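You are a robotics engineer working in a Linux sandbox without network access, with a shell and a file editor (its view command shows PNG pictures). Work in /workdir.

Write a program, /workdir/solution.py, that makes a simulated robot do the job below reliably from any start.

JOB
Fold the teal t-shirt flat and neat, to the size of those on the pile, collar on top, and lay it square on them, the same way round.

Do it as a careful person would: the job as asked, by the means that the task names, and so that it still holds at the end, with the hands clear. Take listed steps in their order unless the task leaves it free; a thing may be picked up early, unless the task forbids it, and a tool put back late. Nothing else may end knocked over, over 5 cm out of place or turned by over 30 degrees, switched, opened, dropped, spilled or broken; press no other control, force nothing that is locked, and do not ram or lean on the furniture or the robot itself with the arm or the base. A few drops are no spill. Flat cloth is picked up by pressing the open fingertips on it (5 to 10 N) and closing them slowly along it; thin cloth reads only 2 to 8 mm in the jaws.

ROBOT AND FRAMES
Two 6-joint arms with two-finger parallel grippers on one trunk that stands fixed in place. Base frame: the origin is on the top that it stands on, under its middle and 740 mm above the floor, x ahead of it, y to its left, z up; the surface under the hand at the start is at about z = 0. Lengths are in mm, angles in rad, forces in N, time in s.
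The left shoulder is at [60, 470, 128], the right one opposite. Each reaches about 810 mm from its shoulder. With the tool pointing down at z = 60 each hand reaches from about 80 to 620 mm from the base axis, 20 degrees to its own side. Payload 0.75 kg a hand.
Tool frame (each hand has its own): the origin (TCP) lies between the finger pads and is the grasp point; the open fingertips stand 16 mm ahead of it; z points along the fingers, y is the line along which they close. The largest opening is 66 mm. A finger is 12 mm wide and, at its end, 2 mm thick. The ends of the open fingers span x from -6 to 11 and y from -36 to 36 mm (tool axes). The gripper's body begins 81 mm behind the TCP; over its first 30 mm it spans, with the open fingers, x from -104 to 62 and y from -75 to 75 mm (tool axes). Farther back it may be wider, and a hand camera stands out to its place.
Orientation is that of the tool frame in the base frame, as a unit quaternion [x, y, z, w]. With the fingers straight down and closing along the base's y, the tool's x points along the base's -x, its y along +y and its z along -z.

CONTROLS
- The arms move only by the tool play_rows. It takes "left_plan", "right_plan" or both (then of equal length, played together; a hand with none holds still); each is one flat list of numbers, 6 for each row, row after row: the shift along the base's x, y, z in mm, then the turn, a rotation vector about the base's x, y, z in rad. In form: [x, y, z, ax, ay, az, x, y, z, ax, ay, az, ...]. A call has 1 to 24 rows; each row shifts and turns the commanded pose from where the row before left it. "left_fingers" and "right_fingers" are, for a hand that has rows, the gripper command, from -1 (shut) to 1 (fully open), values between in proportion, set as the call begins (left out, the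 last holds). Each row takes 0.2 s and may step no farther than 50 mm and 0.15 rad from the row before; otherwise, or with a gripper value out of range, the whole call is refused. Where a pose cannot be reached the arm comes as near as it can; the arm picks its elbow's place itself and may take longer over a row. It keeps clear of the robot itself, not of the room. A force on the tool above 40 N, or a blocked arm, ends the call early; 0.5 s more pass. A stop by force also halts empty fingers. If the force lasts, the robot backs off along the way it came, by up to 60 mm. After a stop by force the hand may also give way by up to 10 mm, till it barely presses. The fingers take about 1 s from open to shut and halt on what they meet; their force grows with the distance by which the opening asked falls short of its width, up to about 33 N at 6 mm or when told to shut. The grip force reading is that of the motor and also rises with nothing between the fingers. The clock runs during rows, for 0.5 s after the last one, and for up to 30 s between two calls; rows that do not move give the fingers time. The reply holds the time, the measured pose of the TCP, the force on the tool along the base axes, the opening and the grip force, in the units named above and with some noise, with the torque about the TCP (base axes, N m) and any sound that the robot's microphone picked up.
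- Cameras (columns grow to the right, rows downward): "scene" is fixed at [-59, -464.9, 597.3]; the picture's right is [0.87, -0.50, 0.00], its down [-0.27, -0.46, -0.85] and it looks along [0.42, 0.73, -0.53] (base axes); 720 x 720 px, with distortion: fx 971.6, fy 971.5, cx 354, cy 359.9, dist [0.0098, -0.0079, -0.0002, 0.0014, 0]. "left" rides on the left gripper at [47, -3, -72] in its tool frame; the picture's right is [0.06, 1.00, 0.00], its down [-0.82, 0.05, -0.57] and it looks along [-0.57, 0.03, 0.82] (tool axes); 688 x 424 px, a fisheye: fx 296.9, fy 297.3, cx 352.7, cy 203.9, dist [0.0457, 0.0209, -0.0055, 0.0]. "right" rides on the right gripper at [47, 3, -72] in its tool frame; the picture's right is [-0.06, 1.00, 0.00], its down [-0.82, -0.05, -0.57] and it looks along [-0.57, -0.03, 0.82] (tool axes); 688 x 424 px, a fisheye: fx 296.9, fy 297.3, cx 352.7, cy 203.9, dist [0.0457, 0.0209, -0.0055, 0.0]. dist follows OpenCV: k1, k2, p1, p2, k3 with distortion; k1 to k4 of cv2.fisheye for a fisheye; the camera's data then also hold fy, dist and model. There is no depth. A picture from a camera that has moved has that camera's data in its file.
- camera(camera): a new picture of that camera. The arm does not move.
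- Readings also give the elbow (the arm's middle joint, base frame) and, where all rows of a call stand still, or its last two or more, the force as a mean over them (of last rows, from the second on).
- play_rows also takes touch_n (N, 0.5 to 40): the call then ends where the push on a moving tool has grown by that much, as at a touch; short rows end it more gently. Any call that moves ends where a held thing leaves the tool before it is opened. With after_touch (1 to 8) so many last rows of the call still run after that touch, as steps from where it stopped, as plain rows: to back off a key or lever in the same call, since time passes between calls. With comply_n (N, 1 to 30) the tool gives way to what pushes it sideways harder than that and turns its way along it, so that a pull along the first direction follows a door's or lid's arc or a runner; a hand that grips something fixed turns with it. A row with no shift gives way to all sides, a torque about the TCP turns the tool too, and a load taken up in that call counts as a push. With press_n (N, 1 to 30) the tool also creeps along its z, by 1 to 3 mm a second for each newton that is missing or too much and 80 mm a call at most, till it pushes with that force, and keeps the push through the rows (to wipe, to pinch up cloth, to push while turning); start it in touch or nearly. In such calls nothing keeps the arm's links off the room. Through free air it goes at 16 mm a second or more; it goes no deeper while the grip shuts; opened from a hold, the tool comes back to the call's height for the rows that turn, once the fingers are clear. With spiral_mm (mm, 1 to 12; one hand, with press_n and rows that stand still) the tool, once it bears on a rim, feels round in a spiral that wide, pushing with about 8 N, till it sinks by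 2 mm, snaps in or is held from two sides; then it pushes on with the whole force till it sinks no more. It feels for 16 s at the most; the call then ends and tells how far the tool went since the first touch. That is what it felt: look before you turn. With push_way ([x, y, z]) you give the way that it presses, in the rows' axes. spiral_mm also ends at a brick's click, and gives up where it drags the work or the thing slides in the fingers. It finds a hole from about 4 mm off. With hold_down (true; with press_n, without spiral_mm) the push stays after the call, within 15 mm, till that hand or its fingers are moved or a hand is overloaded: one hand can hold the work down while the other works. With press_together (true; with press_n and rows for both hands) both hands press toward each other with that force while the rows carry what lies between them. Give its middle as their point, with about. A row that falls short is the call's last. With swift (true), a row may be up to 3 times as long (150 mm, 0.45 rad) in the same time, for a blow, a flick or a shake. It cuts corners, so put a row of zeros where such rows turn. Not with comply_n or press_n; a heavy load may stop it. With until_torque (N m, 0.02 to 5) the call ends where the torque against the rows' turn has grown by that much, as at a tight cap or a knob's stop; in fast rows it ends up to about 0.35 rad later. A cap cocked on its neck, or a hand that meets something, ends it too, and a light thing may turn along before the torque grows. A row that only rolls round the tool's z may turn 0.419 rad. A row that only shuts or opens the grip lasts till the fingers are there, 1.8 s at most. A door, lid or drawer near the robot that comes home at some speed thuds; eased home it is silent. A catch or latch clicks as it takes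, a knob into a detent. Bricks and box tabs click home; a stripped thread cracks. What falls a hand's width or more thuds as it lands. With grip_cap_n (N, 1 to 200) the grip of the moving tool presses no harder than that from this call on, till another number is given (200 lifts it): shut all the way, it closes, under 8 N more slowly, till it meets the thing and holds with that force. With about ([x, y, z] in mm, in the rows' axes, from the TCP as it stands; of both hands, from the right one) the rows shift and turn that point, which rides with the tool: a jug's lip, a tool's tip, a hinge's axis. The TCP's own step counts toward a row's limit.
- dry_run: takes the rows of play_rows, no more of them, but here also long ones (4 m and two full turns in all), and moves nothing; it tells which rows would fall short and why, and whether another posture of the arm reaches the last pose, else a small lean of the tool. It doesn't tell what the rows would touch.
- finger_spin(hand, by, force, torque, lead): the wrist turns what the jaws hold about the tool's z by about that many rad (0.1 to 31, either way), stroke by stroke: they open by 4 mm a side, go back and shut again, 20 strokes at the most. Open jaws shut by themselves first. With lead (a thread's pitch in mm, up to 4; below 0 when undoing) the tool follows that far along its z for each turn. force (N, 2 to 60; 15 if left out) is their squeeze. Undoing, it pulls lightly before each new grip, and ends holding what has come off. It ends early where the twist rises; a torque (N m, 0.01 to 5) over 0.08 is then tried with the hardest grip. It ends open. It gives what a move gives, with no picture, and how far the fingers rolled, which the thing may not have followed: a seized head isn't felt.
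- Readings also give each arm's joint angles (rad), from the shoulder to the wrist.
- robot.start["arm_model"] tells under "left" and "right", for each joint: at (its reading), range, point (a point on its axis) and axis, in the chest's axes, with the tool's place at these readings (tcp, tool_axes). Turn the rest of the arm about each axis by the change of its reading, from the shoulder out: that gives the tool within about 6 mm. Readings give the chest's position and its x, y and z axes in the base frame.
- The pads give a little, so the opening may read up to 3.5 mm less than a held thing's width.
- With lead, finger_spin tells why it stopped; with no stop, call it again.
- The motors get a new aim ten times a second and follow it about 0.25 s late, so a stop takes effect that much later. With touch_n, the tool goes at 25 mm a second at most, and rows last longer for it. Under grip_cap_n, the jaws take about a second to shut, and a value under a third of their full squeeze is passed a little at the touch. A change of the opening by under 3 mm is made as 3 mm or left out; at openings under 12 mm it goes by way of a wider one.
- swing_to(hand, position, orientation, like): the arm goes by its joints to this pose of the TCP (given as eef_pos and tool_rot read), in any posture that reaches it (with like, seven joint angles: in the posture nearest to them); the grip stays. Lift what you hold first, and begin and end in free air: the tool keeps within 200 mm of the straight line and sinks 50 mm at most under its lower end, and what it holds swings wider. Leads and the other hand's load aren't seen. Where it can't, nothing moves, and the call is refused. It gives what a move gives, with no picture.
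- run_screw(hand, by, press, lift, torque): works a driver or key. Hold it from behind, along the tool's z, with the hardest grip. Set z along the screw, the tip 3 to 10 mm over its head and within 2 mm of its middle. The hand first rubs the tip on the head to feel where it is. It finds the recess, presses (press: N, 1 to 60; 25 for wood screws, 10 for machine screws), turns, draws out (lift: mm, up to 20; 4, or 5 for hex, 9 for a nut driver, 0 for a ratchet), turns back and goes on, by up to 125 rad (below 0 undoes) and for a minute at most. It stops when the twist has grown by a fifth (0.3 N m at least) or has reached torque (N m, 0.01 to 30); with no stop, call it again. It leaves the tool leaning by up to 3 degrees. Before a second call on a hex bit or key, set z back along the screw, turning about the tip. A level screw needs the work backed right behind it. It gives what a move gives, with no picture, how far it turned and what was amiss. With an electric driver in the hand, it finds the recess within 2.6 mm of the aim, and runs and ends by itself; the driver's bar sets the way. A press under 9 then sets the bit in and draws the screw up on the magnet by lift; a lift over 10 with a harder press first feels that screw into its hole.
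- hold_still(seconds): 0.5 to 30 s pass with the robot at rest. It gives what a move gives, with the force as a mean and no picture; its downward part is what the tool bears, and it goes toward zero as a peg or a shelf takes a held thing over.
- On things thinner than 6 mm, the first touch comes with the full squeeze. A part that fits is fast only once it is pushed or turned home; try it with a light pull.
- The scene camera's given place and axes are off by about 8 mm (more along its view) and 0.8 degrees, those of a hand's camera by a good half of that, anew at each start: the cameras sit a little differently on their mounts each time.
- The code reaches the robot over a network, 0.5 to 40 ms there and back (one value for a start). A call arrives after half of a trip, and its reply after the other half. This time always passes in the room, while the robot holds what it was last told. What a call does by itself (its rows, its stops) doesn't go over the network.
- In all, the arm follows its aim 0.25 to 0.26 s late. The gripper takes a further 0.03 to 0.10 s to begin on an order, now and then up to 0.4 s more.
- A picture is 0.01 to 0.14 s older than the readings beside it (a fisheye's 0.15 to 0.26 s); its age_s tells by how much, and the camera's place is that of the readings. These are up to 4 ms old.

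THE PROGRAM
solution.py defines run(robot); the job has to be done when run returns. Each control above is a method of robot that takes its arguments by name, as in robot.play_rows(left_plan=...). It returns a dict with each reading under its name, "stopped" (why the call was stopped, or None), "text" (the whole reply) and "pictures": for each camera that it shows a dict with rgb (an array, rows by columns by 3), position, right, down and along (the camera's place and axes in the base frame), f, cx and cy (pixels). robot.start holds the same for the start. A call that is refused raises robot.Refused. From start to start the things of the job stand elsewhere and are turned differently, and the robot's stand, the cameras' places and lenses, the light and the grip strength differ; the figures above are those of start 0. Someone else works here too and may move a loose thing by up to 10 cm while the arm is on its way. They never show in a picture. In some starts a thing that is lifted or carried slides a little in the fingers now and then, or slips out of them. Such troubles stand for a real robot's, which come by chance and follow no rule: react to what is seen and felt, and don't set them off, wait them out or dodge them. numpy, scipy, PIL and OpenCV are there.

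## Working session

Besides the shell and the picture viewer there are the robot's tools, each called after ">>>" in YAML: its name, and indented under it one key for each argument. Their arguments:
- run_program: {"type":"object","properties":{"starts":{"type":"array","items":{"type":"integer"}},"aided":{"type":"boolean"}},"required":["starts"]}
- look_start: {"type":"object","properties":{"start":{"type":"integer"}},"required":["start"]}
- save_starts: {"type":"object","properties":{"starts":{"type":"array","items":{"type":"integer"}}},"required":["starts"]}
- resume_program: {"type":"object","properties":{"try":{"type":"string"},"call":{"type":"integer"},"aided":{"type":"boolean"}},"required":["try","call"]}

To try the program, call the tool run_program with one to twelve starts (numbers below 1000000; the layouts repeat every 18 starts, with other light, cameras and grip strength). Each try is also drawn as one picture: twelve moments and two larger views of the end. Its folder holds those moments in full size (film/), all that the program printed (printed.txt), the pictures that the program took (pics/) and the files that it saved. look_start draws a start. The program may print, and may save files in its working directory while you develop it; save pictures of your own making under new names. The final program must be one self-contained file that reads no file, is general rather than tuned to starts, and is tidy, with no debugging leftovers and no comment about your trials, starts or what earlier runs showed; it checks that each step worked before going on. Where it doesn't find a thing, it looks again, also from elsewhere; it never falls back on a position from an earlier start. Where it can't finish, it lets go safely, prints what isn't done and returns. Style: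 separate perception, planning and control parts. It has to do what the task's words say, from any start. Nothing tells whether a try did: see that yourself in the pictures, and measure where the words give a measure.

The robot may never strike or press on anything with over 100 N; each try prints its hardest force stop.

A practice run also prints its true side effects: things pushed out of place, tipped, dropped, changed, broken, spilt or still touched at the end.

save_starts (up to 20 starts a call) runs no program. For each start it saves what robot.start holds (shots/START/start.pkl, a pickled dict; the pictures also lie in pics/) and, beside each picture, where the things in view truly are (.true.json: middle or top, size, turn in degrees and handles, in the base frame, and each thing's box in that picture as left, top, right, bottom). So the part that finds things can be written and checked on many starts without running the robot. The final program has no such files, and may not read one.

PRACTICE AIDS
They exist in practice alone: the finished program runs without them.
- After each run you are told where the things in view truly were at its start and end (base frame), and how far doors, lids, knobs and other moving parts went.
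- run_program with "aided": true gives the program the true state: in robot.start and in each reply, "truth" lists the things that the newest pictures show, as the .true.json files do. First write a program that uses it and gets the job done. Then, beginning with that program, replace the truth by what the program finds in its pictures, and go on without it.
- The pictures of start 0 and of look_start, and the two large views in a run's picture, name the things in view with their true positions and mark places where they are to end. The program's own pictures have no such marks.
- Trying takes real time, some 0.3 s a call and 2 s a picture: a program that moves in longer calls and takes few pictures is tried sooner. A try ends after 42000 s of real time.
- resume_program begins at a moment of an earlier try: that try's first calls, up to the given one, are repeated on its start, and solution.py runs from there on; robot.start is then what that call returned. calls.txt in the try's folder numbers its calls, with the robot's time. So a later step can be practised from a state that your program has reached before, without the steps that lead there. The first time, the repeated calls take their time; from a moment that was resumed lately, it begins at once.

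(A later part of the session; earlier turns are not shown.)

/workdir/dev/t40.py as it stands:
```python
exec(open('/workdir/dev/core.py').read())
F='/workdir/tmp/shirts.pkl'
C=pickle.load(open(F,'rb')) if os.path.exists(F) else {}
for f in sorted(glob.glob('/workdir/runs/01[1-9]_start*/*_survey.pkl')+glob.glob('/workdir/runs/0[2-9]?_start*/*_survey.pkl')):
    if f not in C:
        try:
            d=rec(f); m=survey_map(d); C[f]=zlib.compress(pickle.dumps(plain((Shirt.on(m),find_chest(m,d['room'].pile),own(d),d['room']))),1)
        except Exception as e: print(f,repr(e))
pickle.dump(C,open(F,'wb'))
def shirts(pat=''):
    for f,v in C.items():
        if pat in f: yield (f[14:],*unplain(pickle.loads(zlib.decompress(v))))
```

```bash
cd /workdir/dev/src; cat 30_planning.py 35_handlings.py
```

```text
# ---------------------------------------------------------------- planning: arm postures

DOWN = Rot.from_quat([0, 1, 0, 0])
YAW_MIDDLE = {'left': -55.0, 'right': 55.0}  # the wrist rolls half a turn either way from about here
HAND_BALLS = np.array([  # x, y, z, radius in tool axes: fingers, body, both cameras, wrist
    [0, -22, -50, 20], [0, 22, -50, 20], [0, -48, -96, 30], [0, 48, -96, 30], [44, 0, -88, 22],
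    [-55, 0, -105, 25], [-95, 0, -125, 38], [0, 0, -140, 38], [0, 0, -200, 44]], float)
ARM_BALLS = np.array([[0.2, 32], [0.4, 32], [0.6, 32], [0.8, 32], [1.0, 45]])  # part of the way to the elbow, radius
BALL_RADII = np.r_[HAND_BALLS[:, 3], ARM_BALLS[:, 1]]
POLE = ((0.0, 60.0, 58.0), (60.0, 120.0, 40.0), (120.0, 900.0, 20.0))  # from z, to z, radius
WALL_HEIGHT = 340.0
LEAST_REACH = {'left': 130.0, 'right': 235.0}  # of the wrist; the right elbow has no room to lean back
SIDE_LIMIT = 550.0  # a wall may stand right beside an arm's plate
TILTS = np.array([t for t in itertools.product(np.arange(-80, 81, 8.0), repeat=2) if np.hypot(*t) <= 80])
TWISTS = np.array([0, -15, 15, -30, 30, -45, 45, -60, 60], float)
FORBIDDEN = 10000.0
HOVER = 65.0


def rotation(yaw, tilt):
    """The tool pointing down, turned by yaw, its fingers then leaned by the vector tilt."""
    yaw, tilt = np.radians(yaw), np.radians(tilt)
    zero = np.zeros_like(yaw)
    lean = Rot.from_rotvec(np.stack([tilt[..., 1], -tilt[..., 0], zero], -1))
    return lean * Rot.from_rotvec(np.stack([zero, zero, yaw], -1)) * DOWN


@dataclass
class Pose:
    """Where the fingertips are and how the tool is turned; at yaw 0 they close along y."""
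    tip: np.ndarray
    yaw: float = 0.0
    tilt: np.ndarray = field(default_factory=lambda: np.zeros(2))

    @classmethod
    def of(cls, hand, tip, rot):
        z = rot.apply(UP)
        tilt = unit(z[:2]) * math.degrees(math.acos(np.clip(-z[2], -1, 1)))
        yaw = heading((rot.inv() * rotation(0.0, tilt)).inv().apply([1, 0, 0]) * [1, -1, 1])
        return cls(tip, YAW_MIDDLE[hand] + wrap(yaw - YAW_MIDDLE[hand]), tilt)

    @property
    def rot(self):
        return rotation(self.yaw, self.tilt)

    def moved(self, shift):
        return replace(self, tip=self.tip + shift)

    def drawn_back(self, by):
        return self.moved(-by * self.rot.apply(UP))

    def blend(self, other, part):
        return Pose(*(a + (b - a) * part for a, b in
                      ((self.tip, other.tip), (self.yaw, other.yaw), (self.tilt, other.tilt))))


def postures(hand, tip, yaw, tilt):
    """For many tool turns at one tip place: the balls that bound the arm, and how far it is overstrained."""
    tool = rotation(yaw, tilt).as_matrix()
    x, y, z = np.moveaxis(tool, -1, 0)
    tcp = tip - TIP * z
    elbow, wrist, hinge = arm_links(hand, tcp, z)
    reach, upper, fore = wrist - SHOULDER[hand], unit(elbow - SHOULDER[hand]), unit(wrist - elbow)
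    twist = np.arctan2(dot(hinge, z), dot(np.cross(hinge, fore), z))
    pitch = np.arccos(dot(fore, z))
    roll = np.degrees(np.arctan2(reach[:, 1], reach[:, 0])) - yaw
    roll = np.radians(roll + wrap(np.degrees(np.arctan2(dot(fore, y), -dot(fore, x))) - roll))
    beyond = (pitch - 2.03, 0.35 - pitch, abs(twist) - 1.7, abs(roll) - 2.8,
              np.arccos(upper[:, 2]) - 1.4, np.arccos(dot(upper, fore)) - 2.45)  # rad
    strain = 100 * np.maximum(beyond, 0).sum(0) + np.maximum(np.linalg.norm(reach, axis=1) - 588, 0)
    strain += np.maximum(LEAST_REACH[hand] - np.linalg.norm(reach[:, :2], axis=1), 0)
    hand_balls = tcp[:, None] + np.einsum('nij,bj->nbi', tool, HAND_BALLS[:, :3])
    arm_balls = wrist[:, None] + ARM_BALLS[:, :1] * (elbow - wrist)[:, None]
    return np.concatenate([hand_balls, arm_balls], 1), strain


def room_clearance(room, balls):
    """The least gap between each set of balls and the table, the wall, the pole and the pile."""
    z = balls[..., 2] - room.table
    gaps = [z + 6, SIDE_LIMIT - abs(balls[..., 1]),
            np.maximum(-room.wall.local(balls)[..., 0], z - WALL_HEIGHT)]
    from_pole = np.hypot(np.maximum(balls[..., 0], 0), balls[..., 1])  # no arm gets round behind it
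    gaps += [np.hypot(np.maximum(from_pole - radius, 0), np.maximum(z - top, 0)) for _, top, radius in POLE]
    if room.pile:
        pile = room.pile
        outside = np.maximum(abs(pile.frame.local(balls)) - [pile.length / 2, pile.width / 2], 0)
        gaps.append(np.hypot(np.linalg.norm(outside, axis=-1), np.maximum(balls[..., 2] - pile.top, 0)))
    return (np.min(gaps, 0) - BALL_RADII).min(-1)


def crowding(gap):
    return FORBIDDEN * (gap < 8) + 20 * np.maximum(8 - gap, 0) + 0.6 * np.maximum(30 - gap, 0)


def best_poses(room, choices, back=0.0):
    """choices: hand -> (tip, yaws, tilts, costs). Gives the cheapest poses that keep clear, and their cost.

    With back, they must also keep clear when drawn back that far along the fingers.
    """
    rated = {}
    for hand, (tip, yaw, tilt, cost) in choices.items():
        balls, strain = postures(hand, tip, yaw, tilt)
        if back:
            drawn_back, more = postures(hand, tip - back * rotation(yaw, tilt).apply(UP), yaw, tilt)
            strain, cost = np.maximum(strain, more), cost + crowding(room_clearance(room, drawn_back))
        cost = cost + FORBIDDEN * (strain > 0) + 20 * strain + crowding(room_clearance(room, balls))
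        order = np.argsort(cost)
        order = np.r_[order[:40], order[40:600:8]]
        rated[hand] = order, cost[order], balls[order]
    if len(rated) == 1:
        picks, total = [0], next(iter(rated.values()))[1][0]
    else:
        (_, cost_a, balls_a), (_, cost_b, balls_b) = rated.values()
        apart = np.linalg.norm(balls_a[:, None, :, None] - balls_b[None, :, None], axis=-1)
        cost = cost_a[:, None] + cost_b + crowding((apart - BALL_RADII[:, None] - BALL_RADII).min((2, 3)))
        picks, total = np.unravel_index(cost.argmin(), cost.shape), cost.min()
    poses = {}
    for (hand, (tip, yaw, tilt, _)), pick in zip(choices.items(), picks):
        index = rated[hand][0][pick]
        poses[hand] = Pose(np.asarray(tip, float), float(yaw[index]), tilt[index])
    return poses, float(total)


def free_choices(wish, before, firm):
    """Any turn of the tool, priced by how far it is from the wish and from the pose before.

    firm is a further price on the lean that would turn held cloth within its own plane.
    """
    yaw = np.repeat(wish.yaw + TWISTS, len(TILTS))
    tilt = np.tile(TILTS + wish.tilt, (len(TWISTS), 1))
    cost = 0.8 * abs(yaw - wish.yaw) + np.linalg.norm(tilt - wish.tilt, axis=1)
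    cost += firm * abs((tilt - wish.tilt) @ towards(wish.yaw))
    if before:
        cost += 0.01 * ((yaw - before.yaw) ** 2 + ((tilt - before.tilt) ** 2).sum(1))
    return wish.tip, yaw, tilt, cost


def pinch_choices(tip, yaw, slack, wished_tilt):
    """Turns that keep both fingertips level: the tool may lean only about the line along which they close."""
    twist, lean = (g.ravel() for g in np.meshgrid(np.arange(-slack, slack + 1, 5.0), np.arange(-48, 49, 3.0)))
    turn = np.radians(yaw + twist)
    tilt = lean[:, None] * np.c_[np.cos(turn), np.sin(turn)]
    return tip, yaw + twist, tilt, 1.5 * abs(twist) + np.linalg.norm(tilt - wished_tilt, axis=1)


def plan_path(room, wishes, start=None, firm=0.0):
    """wishes: a list of hand -> Pose. Gives the nearest poses that can be had, and their cost."""
    path, total = [], 0.0
    for wish in wishes:
        before = path[-1] if path else start or {}
        poses, cost = best_poses(room, {h: free_choices(w, before.get(h), firm) for h, w in wish.items()})
        path.append(poses)
        total += cost
    return path, total


@dataclass
class Grasp:
    """A place on the cloth's outline and how to pinch it."""
    point: np.ndarray
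    outward: np.ndarray
    closing: float  # the heading along which the fingers close
    opening: float
    inset: float = 5.0
    kind: str = 'corner'  # or 'edge', 'spot'
    slack: float = 15.0  # by which the closing heading may be missed
    lean: float = 0.0  # wished for, with the fingers pointing inward
    layers: int = 1  # of cloth that the pinch has to take

    @property
    def centre(self):
        return self.point - self.inset * self.outward

    def found_on(self, shirt, shift):
        """The same grasp on a new view of the shirt, which shows it shifted by about that much."""
        point = self.point + shift
        if self.kind == 'corner':
            point = shirt.extreme(self.outward, point, 22)
        elif self.kind == 'edge':
            point = shirt.edge(point, self.outward, 22)
        return replace(self, point=point)


@dataclass
class Way:
    """Where a hand carries what it holds: the place, how far that is turned, and the wished lean of the fingers."""
    tip: np.ndarray
    turn: float = 0.0
    tilt: np.ndarray = field(default_factory=lambda: np.zeros(2))


def plan_carry(room, grasps, legs, firm):
    """The pinch poses from which the legs (lists of hand -> Way) are carried out best, the legs' poses, the cost."""
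    plans = []
    ways = [way for leg in legs for way in leg]
    for flips in itertools.product((-90, 90), repeat=len(grasps)):
        yaws = {h: YAW_MIDDLE[h] + wrap(g.closing + flip - YAW_MIDDLE[h]) for (h, g), flip in zip(grasps.items(), flips)}
        choices = {h: pinch_choices(np.r_[g.centre, room.table], yaws[h], g.slack, -g.lean * g.outward)
                   for h, g in grasps.items()}
        pinch, cost = best_poses(room, choices, HOVER)
        if cost > FORBIDDEN:
            continue
        wishes = [{h: Pose(w.tip, pinch[h].yaw + w.turn, w.tilt) for h, w in way.items()} for way in ways]
        path, more = plan_path(room, wishes, pinch, firm)
        plans.append((3 * cost + more, pinch, path))
    if not plans:
        return None, None, np.inf
    cost, pinch, path = min(plans, key=lambda plan: plan[0])
    ends = np.cumsum([len(leg) for leg in legs])
    return pinch, [path[end - len(leg):end] for end, leg in zip(ends, legs)], cost


def spaced_like(poses, planned, got):
    """The poses with the hands as much farther apart, and as much out of level, as got is against planned."""
    if len(poses) == 1:
        return poses
    line, planned, got = (p['left'].tip - p['right'].tip for p in (poses, planned, got))
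    half = (unit(line) * (np.linalg.norm(got) - np.linalg.norm(planned)) + UP * (got - planned)) / 2
    return {'left': poses['left'].moved(half), 'right': poses['right'].moved(-half)}


def plan_travel(room, start, goal):
    """A way for empty hands over the things on the table."""
    level = room.table + 130
    a, b = ({h: p.moved(UP * max(level - p.tip[2], 0)) for h, p in poses.items()} for poses in (start, goal))
    far = max(max(distance(a[h].tip, b[h].tip) / 110, abs(a[h].yaw - b[h].yaw) / 40) for h in goal)
    wishes = [{h: a[h].blend(b[h], part) for h in goal} for part in np.linspace(0, 1, 2 + int(far))]
    return plan_path(room, wishes)[0] + [goal]


# ---------------------------------------------------------------- planning: how the shirt is handled

SIDES = {'left': 1, 'right': -1}
STRIP_TOLERANCE = 18.0
TABLE_MIDDLE = np.array([320.0, 90.0])
PLACES = np.array(list(itertools.product(np.arange(420.0, 561, 10), np.arange(-40.0, 261, 10))))


@dataclass
class Handling:
    """Pinches, the legs (ways, mm a row) along which they are carried, and where the fingers slip off to."""
    name: str
    grasps: dict
    legs: list
    away: dict = field(default_factory=dict)
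    firm: float = 0.0


@dataclass
class Plan:
    """A handling with the poses for its pinches and its legs."""
    handling: Handling
    pinch: dict
    paths: list
    cost: float


def choose_plan(room, handlings):
    """For the first handling that the arms can do, else the one they come nearest to; None if no pinch is in reach."""
    plans = []
    for handling in handlings:
        plans.append(Plan(handling, *plan_carry(room, handling.grasps, [ways for ways, _ in handling.legs], handling.firm)))
        if plans[-1].cost < FORBIDDEN:
            break
    return min((plan for plan in plans if plan.pinch), key=lambda plan: plan.cost, default=None)


@dataclass
class Hold:
    """The line between the two pinches: the left hand is on its frame's left."""
    frame: Frame
    half: float
    floor: float
    leans: dict

    @classmethod
    def of(cls, grasps, room, stretch=0.0):
        left, right = (grasps[h].centre for h in HANDS)
        return cls(Frame.across(left, right), distance(left, right) / 2 + stretch, room.table, {h: g.lean for h, g in grasps.items()})

    def over(self, frame, ahead, height, lean=0.0):
        """The hands' ways with the line across frame, so far ahead of it and so high."""
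        turn = wrap(frame.angle - self.frame.angle)
        return {h: Way(np.r_[frame.point(ahead, side * self.half), self.floor + height], turn,
                       lean * frame.ahead - side * self.leans[h] * frame.left) for h, side in SIDES.items()}

    def along(self, frame, stations):
        return [self.over(frame, *station) for station in stations]


def table_clearance(room, points):
    """How far places on the table lie from the wall, the pole's foot, the arms' plates and the pile."""
    pile = room.pile
    from_pile = abs(pile.frame.local(points)) - [pile.length / 2 + 10, pile.width / 2 + 10]
    from_plates = np.maximum(points[..., 0] - 170, 370 - abs(points[..., 1]))
    return np.min([-room.wall.local(points)[..., 0], np.linalg.norm(points, axis=-1) - POLE[0][2], from_plates,
                   from_pile.max(-1), 450 - points[..., 1]], 0)


def choose_place(room, outline, visits, angles, wrists=()):
    """The frame in which cloth of this half outline lies clear and the visits (hand, a, b, height) are easiest.

    wrists are places (hand, a, b) over which a wrist must get for the next pinch.
    """
    outline = np.array(outline, float)
    outline = np.concatenate([np.linspace(p, q, 6) for p, q in zip(outline, outline[1:])])
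    outline = np.concatenate([outline * [1, part] for part in np.linspace(-1, 1, 7)])
    options = []
    for angle in angles:
        turn = Frame(np.zeros(2), angle)
        cost = (np.maximum(30 - table_clearance(room, PLACES[:, None] + turn.point(*outline.T)).min(1), 0) / 6) ** 2
        for hand, a, b, height in visits:
            tip = PLACES + turn.point(a, b)
            out = np.linalg.norm(tip - SHOULDER[hand][:2], axis=1)
            beyond = np.hypot(out, height + WRIST + TIP - SHOULDER[hand][2]) - 560
            cost += (np.maximum(beyond, 0) / 80) ** 2 + (np.maximum(beyond - 225, 0) / 6) ** 2
            cost += (np.maximum(200 - out, 0) / 25) ** 2 + (np.maximum(135 - np.linalg.norm(tip, axis=1), 0) / 20) ** 2
            cost += (np.maximum(room.wall.local(tip)[:, 0] + 70, 0) / 25) ** 2 * (height < WALL_HEIGHT)
        for hand, a, b in wrists:
            cost += (np.maximum(np.linalg.norm(PLACES + turn.point(a, b) - SHOULDER[hand][:2], axis=1) - 555, 0) / 8) ** 2
        options.append((cost.min(), Frame(PLACES[cost.argmin()], angle)))
    return min(options, key=lambda option: option[0])[1]


def both_hands(a, half, height):
    return [(hand, a, side * half, height) for hand, side in SIDES.items()]


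def plan_sleeve_stretch(room, shirt):
    """Lifts the heap by its sleeve ends, draws them apart, and lays it down with the hem towards the robot."""
    middle = shirt.points.mean(0)
    ends = sorted(find_sleeve_ends(shirt), key=lambda end: -end[1])
    grasps = {h: Grasp(end, unit(end - middle), 100, 43, 0, 'spot', 30) for h, end in zip(HANDS, ends)}
    wide = replace(Hold.of(grasps, room), frame=Frame(middle, 0.0), half=HALF_SPAN - 15)
    place = choose_place(room, [(25, 0), (25, HALF_SPAN), (-60, HALF_SPAN), (-70, HALF_BODY + 20), (-300, HALF_BODY + 20), (-300, 0)],
                         both_hands(0, wide.half, 35) + both_hands(-270, wide.half, 370), [0])
    lift = [{h: Way(np.r_[g.centre, room.table + 190]) for h, g in grasps.items()},
            replace(wide, half=170).over(place, -200, 370), wide.over(place, -270, 370)]
    lay = wide.along(place, [(-280, 300), (-220, 220), (-130, 130), (-40, 70), (0, 35)])
    yield Handling('stretch', grasps, [(lift, 35), (lay, 30)])


def plan_flattening(room, shirt, corners):
    """Hangs the shirt from a left and a right corner and lays it out flat, ending with them near the robot."""
    edge = Frame.across(*corners)
    inward = np.sign(edge.local(shirt.points.mean(0))[0])
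    outward = [unit(side * edge.left - inward * edge.ahead) for side in SIDES.values()]
    grasps = {h: Grasp(corner, out, heading(out), 33, 5, 'corner') for h, corner, out in zip(HANDS, corners, outward)}
    hold, length = Hold.of(grasps, room), BODY_LENGTH
    place = choose_place(room, [(0, 0), (-95, HALF_SPAN - 15), (-195, 200), (-170, HALF_BODY), (-length, HALF_BODY), (-length, 0)],
                         both_hands(20, hold.half, length) + both_hands(-length, hold.half, 10),
                         np.arange(-25, 1, 2.5), [('left', -170, -75), ('right', 130 - length, -75)])
    lift = hold.along(hold.frame, [(70 * inward, 150), (150 * inward, 320)])
    lift += hold.along(place, [(-70, length + 35), (20, length + 15)])
    lay = hold.along(place, [(20, length + 3), (-35, length - 30), (-220, 215), (-335, 110, 15), (20 - length, 35, 30)])
    legs = [(lift, 35), (lay, 28), (hold.along(place, [(5 - length, 10, 30)]), 15)]
    away = {h: 12 * unit(side * place.left - place.ahead) for h, side in SIDES.items()}
    for slack in (10, 45):
        yield Handling('flatten', {h: replace(g, slack=slack) for h, g in grasps.items()}, legs, away)


FOLD = dict(half=83, inset=6, zig=27, turn=-3)


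def plan_side_folds(room, shirt, chest, corners):
    """Hangs the shirt from its right fold line and lays it down in a zigzag, which tucks both sides under."""
    v = FOLD
    half, length = v['half'], BODY_LENGTH
    held = half - v['inset']
    hem = Frame(chest.point(room.pile.length / 2 - length), chest.angle)
    if corners and distance(*corners) > 1.65 * HALF_BODY:
        hem = Frame.across(*corners)
    shoulder = Frame(chest.point(room.pile.length / 2 - 20), chest.angle)
    ends = [shirt.edge(end.point(0, v['inset'] - min(out, shirt.sides(end, -30 * way)[1])), way * end.ahead, 45)
            for end, way, out in ((shoulder, 1, half), (hem, -1, half + 3))]
    line = unit(ends[0] - ends[1])
    grasps = {'left': Grasp(ends[0], line, heading(line) + 90, 42, 17, 'edge'),
              'right': Grasp(ends[1], -line, heading(line) + 90, 54, 24, 'edge', layers=2)}
    hold = Hold.of(grasps, room, 7)
    visits = [(hand, a, b, height) for hand, a in zip(HANDS, (-30, 10 - length))
              for b, height in ((-110, 360), (50, 170), (0, 100), (-half, 10))]
    strip = choose_place(room, [(0, 0), (0, half + 10), (-length, half + 10), (-length, 0)],
                         visits + both_hands(-length / 2, half, 0), np.arange(-10, 6, 2.5))
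    place = Frame(strip.point(-10 - length / 2), strip.angle - 90)
    z, hang, turn = v['zig'], held + HALF_SPAN + 5, 2 * half + v['turn']
    lift = hold.along(hold.frame, [(-40, 130), (-90, 260)]) + hold.along(place, [(z + 10, hang + 36), (z + hang - turn - half + 11, hang + 36)])
    legs = [(lift, 35), (hold.along(place, [(z + hang - turn - half + 3, hang)]), 18),
            (hold.along(place, [(z + 72 - half, turn + 71), (z - 8 - half, turn)]), 25),
            (hold.along(place, [(52 - half, turn - 35), (0, turn + 4 - half, -15), (held - 20, 40, -30)]), 22),
            (hold.along(place, [(held + 2, 16, -30)]), 15)]
    yield Handling('fold', grasps, legs, {h: 10 * place.ahead for h in HANDS})


STACK = dict(lift=[(35, 90), (85, 175), (100, 260)], apart=86, open=66, fold=4, back=7, pleat=26, stretch=3, lean=dict(left=44, right=4))


def plan_stacking(room, shirt, chest):
    """Lifts the strip at its middle, so that the halves hang back to back, and lays it on the pile, collar first."""
    pile, v = room.pile, STACK
    front = pile.length / 2
    edges = [shirt.edge(chest.point(-front - v['fold'], side * pile.width / 2), side * chest.left, 45) for side in SIDES.values()]
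    inset = (distance(*edges) - v['apart']) / 2
    grasps = {h: Grasp(edge, side * chest.left, chest.angle, v['open'], inset, 'edge', 0, v['lean'][h], 4)
              for (h, side), edge in zip(SIDES.items(), edges)}
    hold = Hold.of(grasps, room, v['stretch'])
    lift = hold.along(hold.frame, v['lift'])
    hold = replace(hold, floor=pile.top)
    hang = pile.length + v['fold'] - v['pleat']
    for drag in (25, 10, -5):
        start = front + drag
        skew = np.interp(distance(pile.frame.point(start, hold.half), SHOULDER['left'][:2]), (600, 720), (-9, 9))
        landing = Frame(pile.frame.point(0, skew), pile.frame.angle)  # the cloth hangs the farther right, the more the left arm stretches
        legs = [(lift, 22), (hold.along(landing, [(start + 8, hang + 42)]), 25),
                (hold.along(landing, [(start, hang + 15)]), 12),
                (hold.along(landing, [(start - 45, hang - 25)]), 18),
                (hold.along(pile.frame, [(0, front), (58 - front - v['back'], 48)]), 20),
                (hold.along(pile.frame, [(v['pleat'] - front - v['back'], 20)]), 12)]
        yield Handling('stack', grasps, legs, {h: -10 * pile.frame.ahead for h in HANDS}, 1.0)


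def plan_drag(room, shirt):
    """Draws a shirt that lies out of reach towards the middle, with one hand."""
    way = TABLE_MIDDLE - shirt.points.mean(0)
    spot = shirt.lobe(shirt.extreme(unit(way)))
    for hand in sorted(HANDS, key=lambda h: distance(spot, SHOULDER[h][:2])):
        ways = [{hand: Way(np.r_[spot + part * way, room.table + 30])} for part in (0.6, 1.2)]
        yield Handling('drag', {hand: Grasp(spot, unit(way), 90, 40, 0, 'spot', 45)}, [(ways, 25)])


def next_steps(room, shirt, history):
    """What would bring the shirt on from how it lies, the best first; history names the steps so far."""
    chest = find_chest(shirt.map, room.pile)
    corners = find_hem_corners(shirt, chest)
    if chest and abs(chest.angle) < 35 and lies_full_length(shirt, chest):
        if history[-1] == 'fold' and strip_error(shirt, chest, room.pile) < STRIP_TOLERANCE + 5 * history.count('fold'):
            yield plan_stacking(room, shirt, chest)
        if history[-1] == 'flatten' or not corners:
            yield plan_side_folds(room, shirt, chest, corners)
    if corners:
        hem = Frame.across(*corners)
        if -30 < hem.angle < 110 and lies_face_down(shirt):  # hung from its right side, it is turned like a page
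            yield plan_flattening(room, shirt, [shirt.extreme(towards(hem.angle - 35)), corners[1]])
        yield plan_flattening(room, shirt, corners if abs(hem.angle) < 110 else corners[::-1])
    yield plan_sleeve_stretch(room, shirt)
    yield plan_drag(room, shirt)


def plan_next(room, shirt, history):
    for handlings in next_steps(room, shirt, history):
        with suppress(Trouble):
            plan = choose_plan(room, handlings)
            if plan:
                return plan
    raise Trouble('the shirt is out of reach')
```

```bash
cd /workdir/dev/src; cat 40_control.py 45_skills.py 48_job.py; cat ../debug.py
```

```text
# ---------------------------------------------------------------- control

MAX_ROWS = 24
MAX_SHIFT, MAX_TURN = 49.0, 0.148  # mm and rad in one row
FULL_OPENING = 66.0


def split_rows(rows):
    """Divides the rows (hand -> array) that are too long for the robot."""
    sizes = [np.linalg.norm(r.reshape(-1, 2, 3), axis=2) / [MAX_SHIFT, MAX_TURN] for r in rows.values()]
    parts = 1 + np.max(sizes, (0, 2)).astype(int)
    return {h: np.repeat(r / parts[:, None], parts, 0) for h, r in rows.items()}


class Arms:
    """Moves the hands in corrected coordinates: what the cameras showed to be wrong in the readings is taken out."""

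    def __init__(self, robot):
        self.robot = robot
        self.reading = robot.start
        self.offsets = {h: np.zeros(6) for h in HANDS}

    def read_tool(self, hand):
        return np.array(self.reading[hand + '_eef_pos'], float), Rot.from_quat(self.reading[hand + '_tool_rot'])

    def pose(self, hand):
        tcp, tool = turn_joints(hand, *self.read_tool(hand), self.offsets[hand])
        return Pose.of(hand, tcp + TIP * tool.apply(UP), tool)

    def poses(self, hands=HANDS):
        return {h: self.pose(h) for h in hands}

    def miss(self, poses):
        return max(distance(self.pose(h).tip, p.tip) for h, p in poses.items())

    def gap(self, hand):
        return self.reading[hand + '_finger_gap']

    def rows(self, hand, poses):
        tool = Rot.concatenate([p.rot for p in poses])
        tcp, tool = turn_joints(hand, np.array([p.tip for p in poses]) - TIP * tool.apply(UP), tool, -self.offsets[hand])
        tcp -= trailing(hand, tcp, tool.apply(UP), np.array(self.reading[hand + '_force']))
        return np.c_[np.diff(tcp, axis=0), (tool[1:] * tool[:-1].inv()).as_rotvec()]

    def play(self, rows, opening=None, **how):
        """Plays rows (hand -> array) in as many calls as they need."""
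        count = len(next(iter(rows.values())))
        if opening is not None:
            opening = opening if isinstance(opening, dict) else dict.fromkeys(rows, opening)
            how.update({h + '_fingers': 2 * opening[h] / FULL_OPENING - 1 for h in rows})
        for first in range(0, count, MAX_ROWS):
            plans = {h + '_plan': r[first:first + MAX_ROWS].ravel().tolist() for h, r in rows.items()}
            try:
                self.reading = self.robot.play_rows(**plans, **how)
            except self.robot.Refused as refusal:
                raise Trouble(f'a move was refused: {refusal}') from refusal
            if self.reading['stopped']:
                raise Trouble('a move was stopped: ' + self.reading['stopped'])

    def follow(self, path, step=40.0, opening=None, rest=0):
        """Goes from the present poses through path (a list of hand -> Pose), at most step mm a row."""
        hands = list(path[0])
        track = {h: [self.pose(h)] for h in hands}
        for goal in path:
            count = 1
            for h in hands:
                a, b = track[h][-1], goal[h]
                turn = math.radians(math.hypot(b.yaw - a.yaw, distance(a.tilt, b.tilt)))
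                count = max(count, math.ceil(distance(a.tip, b.tip) / step), math.ceil(1.15 * turn / MAX_TURN))
            for h in hands:
                a = track[h][-1]
                track[h] += [a.blend(goal[h], (i + 1) / count) for i in range(count)]
        for t in track.values():
            t[-1:] = [t[-2].blend(t[-1], 0.7)] + t[-1:] * (1 + rest)  # the last row is split so as to stop softly
        self.play(split_rows({h: self.rows(h, t) for h, t in track.items()}), opening)

    def stand(self, hands, rows, opening=None, **how):
        self.play({h: np.zeros((rows, 6)) for h in hands}, opening, **how)

    def picture(self, hand):
        return self.robot.camera(camera=hand)['pictures'][hand]


# ---------------------------------------------------------------- skills

CAMERA_FROM_TIP = np.array([47.0, 0.0, -88.0])
PARKED = {'left': ((300, 330, 260), 0, (0, 0)), 'right': ((300, -300, 250), 0, (0, 0))}  # fingertips, yaw, tilt
FIRST_LOOKS = [
    {'left': ((160, 170, 340), 0, (-8, 0)), 'right': ((120, -230, 340), 0, (-24, 8))},
    {'left': ((330, 140, 330), 0, (-16, 0)), 'right': ((340, -240, 290), 0, (-16, 0))},
    {'left': ((200, 40, 230), -20, (0, 0)), 'right': ((190, -330, 220), 20, (-8, 8))},
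    {'left': ((210, 290, 280), -35, (0, 0)), 'right': ((220, -70, 270), 0, (-16, 0))}]
SURVEY_LOOKS = [dict(PARKED, left=look) for look in (
    ((140, 160, 360), 0, (-8, -8)), ((290, 270, 360), 0, (-8, -8)), ((380, 90, 340), 0, (-8, -16)))]
ELSEWHERE = np.array([[0, 0, 0], [35, -25, 15], [-15, 35, 25]], float)  # shifts of the looks, one after each trouble
PRESS = {1: 6, 2: 7, 4: 9}  # N with which the fingertips take up so many layers
LEAST_GAP = {1: 0.9, 2: 3.25, 4: 5.0}  # the opening that tells of so many layers in the jaws


class Worker:
    """Looks and handles cloth."""

    def __init__(self, robot):
        self.arms = Arms(robot)
        self.room = Room()
        self.mounts = {}
        self.troubles = 0

    def note(self, what, *data):
        pass

    def raw_view(self, hand):
        return View.of(hand, self.arms.picture(hand), *self.arms.read_tool(hand))

    def view(self, hand):
        return self.mounts[hand].corrected(self.raw_view(hand))

    def travel(self, goal):
        self.arms.follow(plan_travel(self.room, self.arms.poses(goal), goal), 45, FULL_OPENING, rest=2)

    def take_post(self, look):
        shift = ELSEWHERE[self.troubles % len(ELSEWHERE)]
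        wish = {h: Pose(tip + shift, yaw, np.array(tilt, float)) for h, (tip, yaw, tilt) in look.items()}
        self.travel(plan_path(self.room, [wish])[0][0])

    def learn_room(self):
        """Looks from several places, learns the errors of cameras and arms, and finds the pile and the wall."""
        views = []
        for look in FIRST_LOOKS:
            self.take_post(look)
            views += [self.raw_view(h) for h in HANDS]
        self.note('first', views)
        self.mounts, places = adjust_mounts(views, {h: find_mount([v for v in views if v.hand == h]) for h in HANDS})
        self.arms.offsets = {h: mount.offsets for h, mount in self.mounts.items()}
        views = [self.mounts[v.hand].corrected(v) for v in views]
        self.room.wall = find_wall(draw_map(views, self.mounts, TABLE_CHART, self.room.table)) or self.room.wall
        rough = find_pile(views, self.mounts, places)
        self.room.pile = find_folded(self.look_at_pile(rough, rough.top), rough.top)

    def look_at_pile(self, pile, height):
        frame, views = pile.frame, []
        tilt = -20 * frame.ahead
        for ahead in (-45, 15, 75):
            tip = np.r_[frame.point(ahead), height + 220] - rotation(frame.angle, tilt).apply(CAMERA_FROM_TIP)
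            self.take_post(dict(PARKED, right=(tip, frame.angle, tilt)))
            views.append(self.view('right'))
        self.note('pile', views)
        return draw_map(views, self.mounts, Chart.around(frame, 460, 460, 1.0), height)

    def find_pile_again(self):
        pile = self.room.pile
        frame = find_chest(self.look_at_pile(pile, pile.top), pile)
        self.room.pile = frame and replace(pile, frame=frame)
        if not frame:
            raise Trouble('the pile is not where it was')

    def survey(self):
        """The loose shirt, seen from above by the left camera."""
        views = []
        for look in SURVEY_LOOKS:
            self.take_post(look)
            views.append(self.view('left'))
        self.note('survey', views)
        return Shirt.on(draw_map(views, self.mounts, TABLE_CHART, self.room.table + 5, self.room))

    def aim(self, grasps, shirt):
        """The grasps as a close look shows them."""
        close = {h: draw_map([self.view(h)], self.mounts, Chart.around(Frame(g.point, 0.0), 180, 180, 1.0),
                             self.room.table + 4, self.room) for h, g in grasps.items()}
        shifts, differences = zip(*(find_shift(shirt.map, close[h]) for h in grasps))
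        self.note('aim', close, grasps, shifts, differences)
        if max(differences) > 0.15 or distance(shifts[0], shifts[-1]) > 28:
            raise Trouble('the shirt is not where it was seen')
        shift = min(shifts, key=np.linalg.norm)  # a slanting view adds a shift of its own
        return {h: g.found_on(Shirt(close[h], close[h].cloth), shift) for h, g in grasps.items()}

    def pinch(self, grasps, poses):
        """Presses the open fingertips on the cloth and shuts them; harder and farther in where they took too little."""
        arms, hands = self.arms, list(grasps)
        openings = {h: g.opening for h, g in grasps.items()}
        for attempt, press in enumerate(np.linspace(max(PRESS[g.layers] for g in grasps.values()), 10, 3)):
            if attempt:
                arms.stand(hands, 1, openings)
            aims = {h: replace(poses[h], tip=np.r_[grasps[h].centre - 5 * attempt * grasps[h].outward, self.room.table]) for h in hands}
            arms.follow([{h: p.moved(28 * UP) for h, p in aims.items()}], 25, openings, rest=1)
            arms.follow([{h: p.moved(10 * UP) for h, p in aims.items()}], 15)
            arms.stand(hands, 5, press_n=press, push_way=[0, 0, -1])
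            self.note('pressed', aims)
            arms.stand(hands, 6, 0, press_n=press, push_way=[0, 0, -1])
            self.note('shut', aims)
            hands = [h for h in hands if arms.gap(h) < LEAST_GAP[grasps[h].layers]]
            if not hands:
                break
        if hands and self.troubles < 2:  # later on, any hold at all has to do
            raise Trouble(f'the {hands[0]} hand took up too little cloth')
        return arms.poses(grasps)

    def check_hold(self, hands):
        for hand in hands:
            if self.arms.gap(hand) < LEAST_GAP[1]:
                raise Trouble(f'the {hand} hand holds no cloth')

    def carry(self, legs):
        """Follows the legs (path, mm a row); if that goes wrong, brings the cloth back the way it came."""
        hands = list(legs[0][0][0])
        way = []
        try:
            for path, step in legs:
                done, way = len(way), way + path
                self.arms.follow(path, step)
                self.note('at', path[-1])
                self.check_hold(hands)
            if self.arms.miss(way[-1]) > 7:
                self.arms.follow(way[-1:], step)
                self.note('at', path[-1])
        except Trouble:
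            reached = min(range(done, len(way)), key=lambda i: self.arms.miss(way[i]))
            self.arms.follow(way[max(reached - 1, 0)::-1], 28)
            raise

    def let_go(self, hands, away):
        """Opens a little and draws the fingers off the cloth in the direction away (hand -> vector)."""
        self.arms.stand(hands, 1, 24)
        off = {h: p.moved(np.r_[away.get(h, (0, 0)), 12]) for h, p in self.arms.poses(hands).items()}
        clear = plan_path(self.room, [{h: p.drawn_back(30).moved(30 * UP) for h, p in off.items()}])[0]
        self.arms.follow([off] + clear, 20)

    def handle(self, plan, shirt):
        """Carries out the plan, with the pinches aimed anew from close by."""
        handling, grasps = plan.handling, plan.handling.grasps
        self.note('plan', handling, plan.cost)
        if len(grasps) == 1:
            self.take_post(PARKED)
        self.travel({h: p.drawn_back(HOVER) for h, p in plan.pinch.items()})
        grasps = self.aim(grasps, shirt)
        try:
            pinched = self.pinch(grasps, plan.pinch)
            self.room.table = min(p.tip[2] for p in pinched.values()) - 1
            legs = [([spaced_like(poses, plan.pinch, pinched) for poses in path], step)
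                    for path, (_, step) in zip(plan.paths, handling.legs)]
            self.carry([([{h: p.moved(25 * UP) for h, p in pinched.items()}], 13)] + legs)
        finally:
            self.let_go(list(grasps), handling.away)


# ---------------------------------------------------------------- the job

MOST_STEPS, MOST_TROUBLES = 20, 7
STACK_TOLERANCE = 25.0


class Job:
    """Looks how the shirt lies and does what that calls for, till it lies on the pile."""

    def __init__(self, worker):
        self.worker, self.room = worker, worker.room
        self.history = ['start']
        self.missing = 'the pile was not found'

    def work_on_shirt(self):
        self.missing = 'the shirt is not folded and on the pile'
        if self.history[-1] == 'fold':
            self.worker.find_pile_again()
        shirt = self.worker.survey()
        plan = plan_next(self.room, shirt, self.history)
        self.worker.handle(plan, shirt)
        self.history.append(plan.handling.name)

    def check_stack(self):
        self.missing = 'the shirt is on the pile, but was not seen to be neat'
        pile = self.room.pile
        top_map = self.worker.look_at_pile(pile, pile.top + FOLDED_HEIGHT)
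        chest = find_chest(top_map, pile)
        if chest and stacking_error(top_map, chest, pile) < STACK_TOLERANCE:
            self.missing = None

    def run(self):
        while len(self.history) < MOST_STEPS and self.worker.troubles < MOST_TROUBLES:
            try:
                if not self.room.pile:
                    self.worker.learn_room()
                if 'stack' in self.history:
                    self.check_stack()
                    break
                self.work_on_shirt()
            except Trouble as trouble:
                print('Trouble:', trouble)
                self.history.append('trouble')
                self.worker.troubles += 1
        try:
            self.worker.take_post(PARKED)
        except Trouble as trouble:
            print('The hands are not parked:', trouble)
        print(f'Not done: {self.missing}.' if self.missing else 'Done.')


def run(robot):
    Job(Worker(robot)).run()

# ---------------------------------------------------------------- development only
import pickle, time, zlib
T0 = time.time()
LAYOUT = {(312,22):0,(338,93):1,(220,99):2,(220,106):3,(330,46):4,(225,177):5,(305,108):6,(219,73):7,(205,139):8,(335,42):9,(285,159):10,(327,42):11,(327,69):12,(286,-5):13,(317,104):14,(342,35):15,(266,68):16,(322,146):17}
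def plain(o):
    if isinstance(o, Rot): return ('Rot', o.as_quat())
    if hasattr(o, '__dataclass_fields__'): return (type(o).__name__, {k: plain(getattr(o, k)) for k in o.__dataclass_fields__})
    if isinstance(o, dict): return {k: plain(v) for k, v in o.items()}
    if isinstance(o, (list, tuple)): return [plain(v) for v in o]
    return o
def log(*a):
    with open('log.txt', 'a') as f: print(*a, file=f)
np.set_printoptions(suppress=True, precision=1, linewidth=200)
STAGES = dict(stretch='A', flatten='B', fold='J', stack='K', unstack='U', drag='D', trouble='!', start='')
class LoggedJob(Job):
    def work_on_shirt(self):
        self.worker.stage = dict(stretch='B', flatten='J', fold='K', unstack='J').get(self.history[-1], 'A')
        super().work_on_shirt()
    def check_stack(self):
        self.worker.stage = 'Z'; self.worker.scene()
        return super().check_stack()
def logged(name):
    f = globals()[name]
    def g(*a):
        r = f(*a); log('   ', name, np.round(r)); return r
    globals()[name] = g
logged('stacking_error'); logged('strip_error')
class Logged(Worker):
    count = 0
    stage = ''
    truth = None
    def __init__(self, robot):
        super().__init__(robot)
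        self.truth = robot.start.get('truth')
        def picture(hand):
            r = robot.camera(camera=hand)
            self.truth = r.get('truth')
            return r['pictures'][hand]
        self.arms.picture = picture
        play = self.arms.play
        rows = robot.play_rows
        class Proxy:
            start = robot.start
            def __getattr__(_, name): return getattr(robot, name)
            def play_rows(_, **k):
                r = rows(**k)
                with open('moves.pkl', 'ab') as f: pickle.dump((self.stage, k, {a: b for a, b in r.items() if a not in ('pictures', 'truth')}), f)
                return r
        with open('moves.pkl', 'ab') as f: pickle.dump(('start', {}, {a: b for a, b in robot.start.items() if a not in ('pictures', 'truth')}), f)
        self.arms.robot = Proxy()
        def played(*a, **k):
            try: play(*a, **k)
            finally:
                for key, v in self.arms.reading.items():
                    if 'reach' in key or 'sound' in key or 'heard' in key: log('   !!', self.stage, self.arms.reading['t'], key[:30], str(v)[:110])
        self.arms.play = played
    def own(self):
        for t in self.truth or []:
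            if 'own_corners' in t: return t
    def note(self, what, *data):
        a = self.arms
        s = f"{self.stage} {what} t={a.reading['t']} w={time.time()-T0:.0f}"
        if what in ('pressed', 'shut', 'lifted', 'at'):
            for h, p in data[0].items():
                q = a.pose(h)
                s += f" | {h[0]} {np.round(p.tip).astype(int)} e={q.tip - p.tip} yaw={q.yaw:.0f} tilt={np.round(q.tilt).astype(int)} g={a.gap(h)} F={np.round(a.reading[h+'_force']).astype(int)}"
            log(s)
            if what == 'shut': self.legs = 0
            if what == 'at':
                self.legs += 1
                if self.stage + str(self.legs) in getattr(self, 'scenes', ''): self.scene()
            return
        if what == 'plan': self.stage = STAGES[data[0].name]
        if what == 'plan': return log(s, data[0].name, 'cost', round(data[1]), 'end', [np.round(w.tip) for w in data[0].legs[-1][0][-1].values()])
        if what == 'aim': s += f" shift={np.ravel(data[2])} differs={100 * np.array(data[3])}"
        t = self.own()
        if what in ('survey', 'scene') and t: s += f" open={t['lies_open']} top={t['top_z']} own={np.round(t['own_corners']).astype(int).tolist()} neck={t['neck']}"
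        log(s)
        self.count += 1
        data = list(data)
        with open(f'{self.count:03d}_{self.stage}_{what}.pkl', 'wb') as f:
            f.write(zlib.compress(pickle.dumps(plain(dict(data=data, room=self.room, mounts=self.mounts, truth=self.truth))), 1))
    def scene(self):
        p = self.arms.picture('scene')
        cv2.imwrite(f'{self.count:03d}_{self.stage}_scene{self.arms.reading["t"]}.jpg', p['rgb'][..., ::-1])
        t = self.own()
        if t: log(self.stage, 'scene', f"top={t['top_z']} own={np.round(t['own_corners']).astype(int).tolist()} neck={t['neck']}")
```

```bash
cd /workdir/dev; python3 t49.py 013 014 016; cat t49.py; ls ../runs/017_start171346/ ../runs/017_start171346/film; grep '^K' ../runs/017_start171346/log.txt | cut -c1-260
```

```text
013 175398    91    86   174  -106    32  -113   -31    -2    96    96    86    84   192 hem [27,-20] [41,-56] sl [-4,53,3,-62] [29,31,23,-45]
013 220894   100    76   176  -103    42  -112   -21    -4    92   113    95    89   209 hem [35,-28] [17,-58] sl [-10,44,-22,-34] [45,7,44,8]
013 267415    98    84   151  -101    34  -114   -23    -1    88   107    78    90   195 hem [-20,-10] [-26,-30] sl [3,32,4,-54] [40,25,43,-26]
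013 273763    87    83   166  -107    35  -111   -31    -3    98    95    84    86   193 hem [37,-29] [35,-45] sl [14,40,-23,-43] [52,27,33,-36]
013 307334    97    80   173   -97    40  -117   -26    -3   108    97    89    81   205 hem [37,-6] [99,-41] sl [4,65,-7,-55] [30,45,30,-10]
013 344793    95    89   186  -100    33  -114   -39    -2   105   113    91    90   218 hem [37,-34] [11,-59] sl [-12,23,-6,-64] [26,13,20,-32]
013 757901   100    76   170  -100    39  -114   -20    -3    91    98    86    84   189 hem [35,4] [29,-21] sl [5,59,-10,-55] [19,44,37,8]
013 770940    96    82   173  -100    42  -112   -31    -3    98   104    88    88   202 hem [27,-29] [64,-53] sl [-1,42,-16,-57] [26,41,27,-13]
013 787667   108    74   177  -105    49  -117   -14     1   108    95    88    91   203 hem [50,-19] [53,-49] sl [3,70,3,-35] [21,56,45,-21]
013 808770    94    82   179   -96    35  -111   -29    -2   101   100    88    88   201 hem [50,-22] [22,-40] sl [-1,32,-5,-58] [23,39,29,-22]
013 810171    94    88   169  -103    31  -110   -34    -2    98   113    92    92   211 hem [21,-27] [29,-64] sl [4,32,-7,-52] [49,3,36,-27]
013 947895    92    94   172   -99    20  -112   -39    -1   107   117   101    86   224 hem [6,-52] [15,-85] sl [-9,37,2,-60] [49,-6,39,-23]
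013   mean    96    83   172  -102    36  -113   -28    -2    99   104    89    88   204
014 309294    94    75   162  -103    49  -109   -34    -3    95    98    89    78   193 hem [15,-16] [44,-61] sl [-7,63,-15,-64] [-8,61,23,19]
014 337807    87    64   148  -104    46  -109   -32    -2    97    90    79    76   187 hem [4,7] [42,-29] sl [7,43,-13,-78] [18,38,33,-46]
014 361303    93    74   164  -103    43  -108   -33    -1    92   100    86    76   192 hem [20,-6] [4,-36] sl [9,60,-4,-72] [29,50,30,2]
014 639808    92    68   158  -104    44  -108   -22     7    96    98    79    80   194 hem [23,-7] [39,-41] sl [-3,41,-22,-74] [4,37,13,-56]
014 744519    95    63   162  -103    43  -113   -23     8   106   107    79    76   213 hem [42,5] [62,-68] sl [-9,43,-17,-76] [0,59,14,-36]
014 787191    85    77   161  -104    33  -112   -31     4    89   100    80    77   189 hem [13,-11] [38,-58] sl [0,51,-4,-65] [31,49,39,14]
014 846801    86    81   164  -107    32  -110   -43     2    94    96    83    75   190 hem [28,-3] [49,-38] sl [10,45,-18,-90] [33,42,44,0]
014 885191    91    81   167  -100    32  -113   -27    -2   112   100    90    82   212 hem [19,-31] [46,-73] sl [1,63,-8,-68] [3,55,30,-38]
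014   mean    90    73   161  -103    40  -110   -30     1    98    99    83    78   196
016 215449    91    80   169  -110    38  -114   -38    -6   101   104    84    77   205 hem [25,-10] [65,-38] sl [14,41,-7,-81] [44,27,12,-13]
016 244109    97    78   168  -113    49  -115   -38    -6    96   113    90    82   209 hem [24,-7] [41,-87] sl [10,67,-6,-53] [53,23,19,-30]
016 264785    86    88   169  -117    37  -118   -40   -18    99   115    88    84   214 hem [-2,-36] [13,-97] sl [-9,60,8,-64] [15,56,42,-48]
016 281544    91    79   166  -119    43  -117   -38   -14   105   113    88    82   218 hem [25,-5] [36,-82] sl [15,61,-3,-57] [48,40,35,-37]
016 365217    93    74   162  -111    51  -111   -38    -1    87   115    80    87   202 hem [15,-10] [18,-68] sl [6,51,-4,-61] [37,39,29,-17]
016 474758    93    74   158  -109    43  -108   -34   -13   100   102    82    79   202 hem [41,-13] [63,-46] sl [26,39,-15,-18] [40,28,18,-43]
016 568180   110    72   167  -115    57  -116   -26   -12   105   115    88    93   220 hem [64,-11] [65,-67] sl [33,47,-27,-31] [54,-6,44,17]
016 643823   103    74   172  -117    53  -119   -31   -14   106   104    85    88   210 hem [41,2] [73,-63] sl [9,80,-9,-49] [41,48,18,-26]
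016 815510   110    75   164  -116    62  -115   -28   -12    94   119    92   100   214 hem [37,-6] [30,-68] sl [20,52,-36,-24] [40,9,32,20]
016 840540    98    77   172  -118    49  -119   -37    -1   105   111    89    89   216 hem [36,9] [29,-55] sl [12,56,-8,-63] [47,20,27,-32]
016 848331    91    79   168  -118    41  -117   -37    -0    92   119    81    86   211 hem [23,-20] [47,-91] sl [12,54,-11,-78] [43,40,27,-24]
016  91116    94    83   178  -114    44  -115   -39   -11    99   118    91    86   217 hem [52,-6] [65,-63] sl [-6,45,-23,-66] [43,21,22,-25]
016   mean    96    78   168  -115    47  -115   -35    -9    99   112    86    86   212
           tripL tripR  hemW   pLa   pLb   pRa   pRb  land  maxL  maxR rearL rearR width
# flare of finals vs strip and pinch
exec(open('/workdir/dev/t40.py').read())
F2='/workdir/tmp/flare.pkl'; Z=pickle.load(open(F2,'rb')) if os.path.exists(F2) else {}
def outline(d):
    p=d['room'].pile; ch=Chart.around(p.frame,300,300,1.0); ms=[draw_map([v],d['mounts'],ch,p.top+15) for v in d['data'][0]]
    m=ndimage.binary_fill_holes(np.any([m.plain for m in ms],0)&~np.any([m.known&(cv2.erode(m.known.astype(np.uint8),np.ones((5,5)))>0)&~m.plain for m in ms],0)); s=Shirt(ms[0],blob(m))
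    a,b=p.frame.local(s.points).T
    return np.array([[b[abs(a-x)<3].max(initial=0),-b[abs(a-x)<3].min(initial=0)] for x in range(-90,91,10)])
rows=[]; N='stripL stripR hemW pLa pLb pRa pRb land maxL maxR rearL rearR width'.split()
for run in sys.argv[1:]:
  part=[]
  for D in sorted(glob.glob(f'/workdir/runs/{run}_start*')):
    fs=sorted(glob.glob(D+'/*Z_pile.pkl'))
    if not fs: continue
    if D not in Z: d=rec(fs[0]); Z[D]=plain((d['room'].pile,outline(d),own(d)))
    p,O,t=unplain(Z[D]); s=D.split('start')[1]
    L=open(D+'/log.txt').read().split('Z pile')[0].split('K shut')[-1].splitlines(); A=[x for x in L if x.startswith('K at')]
    def P(x,key): return np.array([np.array(y.split(key+'[')[1].split(']')[0].split(),float) for y in x.split('|')[1:]])
    pos=lambda x:P(x,' ')+P(x,'e=')
    _,sh,c,t0,_=[x for x in shirts(D[14:]) if x[0].split('/')[1]<os.path.basename(fs[0])][-1]
    part.append([*sh.sides(c,p.length/2-220),sh.sides(c,p.length/2-390).sum(),*c.local(pos(L[0])).ravel(),p.frame.local(pos(A[3]).mean(0))[1],*O[9:].max(0),*O[:3].mean(0),O.max(0).sum()])
    I=lambda x:str(np.round(x).astype(int).ravel().tolist()).replace(', ',',')
    print(run,f'{s:>6}',' '.join(f'{x:5.0f}' for x in part[-1]),'hem',I(c.local(t0['own_corners'][:2])[:,1]) if t else '',I(p.frame.local(t['own_corners'][:2])[:,1]) if t else '','sl',I(c.local(t0['own_corners'][2:])) if t else '',I(p.frame.local(t['own_corners'][2:])) if t else '')
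  print(run,'  mean',' '.join(f'{x:5.0f}' for x in np.mean(part,0))); rows+=part
pickle.dump(Z,open(F2,'wb')); print(' '*10,' '.join(f'{x[-5:]:>5}' for x in N)); np.save('/workdir/tmp/R2.npy',rows)
../runs/017_start171346/:
001__first.pkl
002__pile.pkl
003_A_survey.pkl
004_A_aim.pkl
005_B_survey.pkl
006_B_aim.pkl
007_J_survey.pkl
008_J_aim.pkl
009_K_pile.pkl
010_K_survey.pkl
011_K_aim.pkl
011_K_scene221.5.jpg
011_Z_scene232.6.jpg
012_Z_pile.pkl
calls.txt
film
film.png
log.txt
moves.pkl
pics
printed.txt
solution.py

../runs/017_start171346/film:
00_0s.png
01_21s.png
02_36s.png
03_59s.png
04_78s.png
05_97s.png
06_117s.png
07_135s.png
08_168s.png
09_207s.png
10_222s.png
11_247s.png
K pile t=188.4 w=1143
K survey t=198.2 w=1153 open=0.47 top=26.0 own=[[97, 73, -1], [103, 52, 9], [423, 148, 8], [413, 16, 3]] neck=[517.0, 119.0, 1.0]
K plan t=198.2 w=1157 stack cost 256 end [array([  86., -207.,   70.]), array([ 110., -290.,   70.])]
K aim t=206.8 w=1165 shift=[ 8. -5.  3. -3.] differs=[6.5 2.3]
K pressed t=210.9 w=1208 | l [306 123  -1] e=[ 2.9 -3.4 10. ] yaw=-84 tilt=[  5 -43] g=66.0 F=[-1  2 10] | r [313  44  -1] e=[1.  2.7 4.1] yaw=-85 tilt=[0 4] g=66.0 F=[2 5 7]
K shut t=214.0 w=1288 | l [306 123  -1] e=[ 2.9 -5.1 10.2] yaw=-85 tilt=[  5 -43] g=7.0 F=[-3  0 10] | r [313  44  -1] e=[4.9 3.2 3.9] yaw=-85 tilt=[1 5] g=6.2 F=[ 0 -1 11]
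K at t=215.1 w=1314 | l [309 118  34] e=[-0.6  4.6 -4. ] yaw=-84 tilt=[  4 -41] g=6.7 F=[ 1 -2 -4] | r [318  47  27] e=[ 0.2  2.3 16.7] yaw=-85 tilt=[0 4] g=6.0 F=[ -5 -10  -2]
K at t=218.4 w=1374 | l [403 136 262] e=[-1.2 -3.3  5. ] yaw=-85 tilt=[  3 -44] g=6.7 F=[-3  1 -3] | r [410  59 255] e=[ -2.6   1.9 -10.4] yaw=-85 tilt=[22 27] g=6.0 F=[ 1  3 -2]
K at t=221.5 w=1425 | l [ 306 -149  287] e=[ 1.3  2.9 -0.6] yaw=-74 tilt=[ 13 -50] g=6.7 F=[-3  8 -4] | r [ 327 -223  281] e=[2.5 1.3 3.8] yaw=-74 tilt=[-1  6] g=6.0 F=[6 5 3]
K scene top=307.0 own=[[291, -187, 93], [332, -237, 87], [326, -126, 177], [297, -199, 155]] neck=[353.0, -163.0, 98.0]
K at t=223.0 w=1455 | l [ 298 -151  260] e=[ 0.6 -2.2 -3. ] yaw=-74 tilt=[ 13 -43] g=6.7 F=[-4  8 -4] | r [ 319 -225  254] e=[ 0.3 -3.2 -0.8] yaw=-74 tilt=[-1  4] g=6.0 F=[5 5 3]
K at t=224.5 w=1494 | l [ 255 -163  220] e=[  0.9  -0.8 -12.1] yaw=-74 tilt=[ 12 -41] g=6.7 F=[  4 -13   2] | r [ 276 -238  214] e=[0.  0.4 1. ] yaw=-74 tilt=[-1  4] g=6.0 F=[4 4 2]
K at t=227.4 w=1594 | l [ 118 -202  101] e=[2.7 0.5 5.9] yaw=-74 tilt=[ 13 -44] g=6.7 F=[ 0 -1  2] | r [ 139 -277   95] e=[ 1.1 -0.3  1.5] yaw=-74 tilt=[-16  -4] g=6.0 F=[2 2 1]
K at t=229.1 w=1658 | l [  87 -211   73] e=[ 1.4  0.7 -4.4] yaw=-74 tilt=[  5 -42] g=6.7 F=[0 9 1] | r [ 109 -286   67] e=[-0.8  0.6 -1.3] yaw=-74 tilt=[-25  -4] g=6.0 F=[1 1 3]
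```

```bash
cd /workdir/dev; cat > /tmp/v.py <<'E'
import cv2,glob,numpy as np
fs=sorted(glob.glob('/workdir/runs/017_start*/*K_scene*.jpg'))
ims=[]
for f in fs:
    im=cv2.imread(f)[200:720,300:720]; cv2.putText(im,f.split('start')[1].split('/')[0],(5,20),0,0.6,(0,0,255),2); ims.append(im)
m=np.vstack([np.hstack(ims[i:i+4]) for i in range(0,12,4)])
cv2.imwrite('/workdir/tmp/m.jpg',cv2.resize(m,None,fx=0.85,fy=0.85))
E
python3 /tmp/v.py
```

```text
(no output)
```

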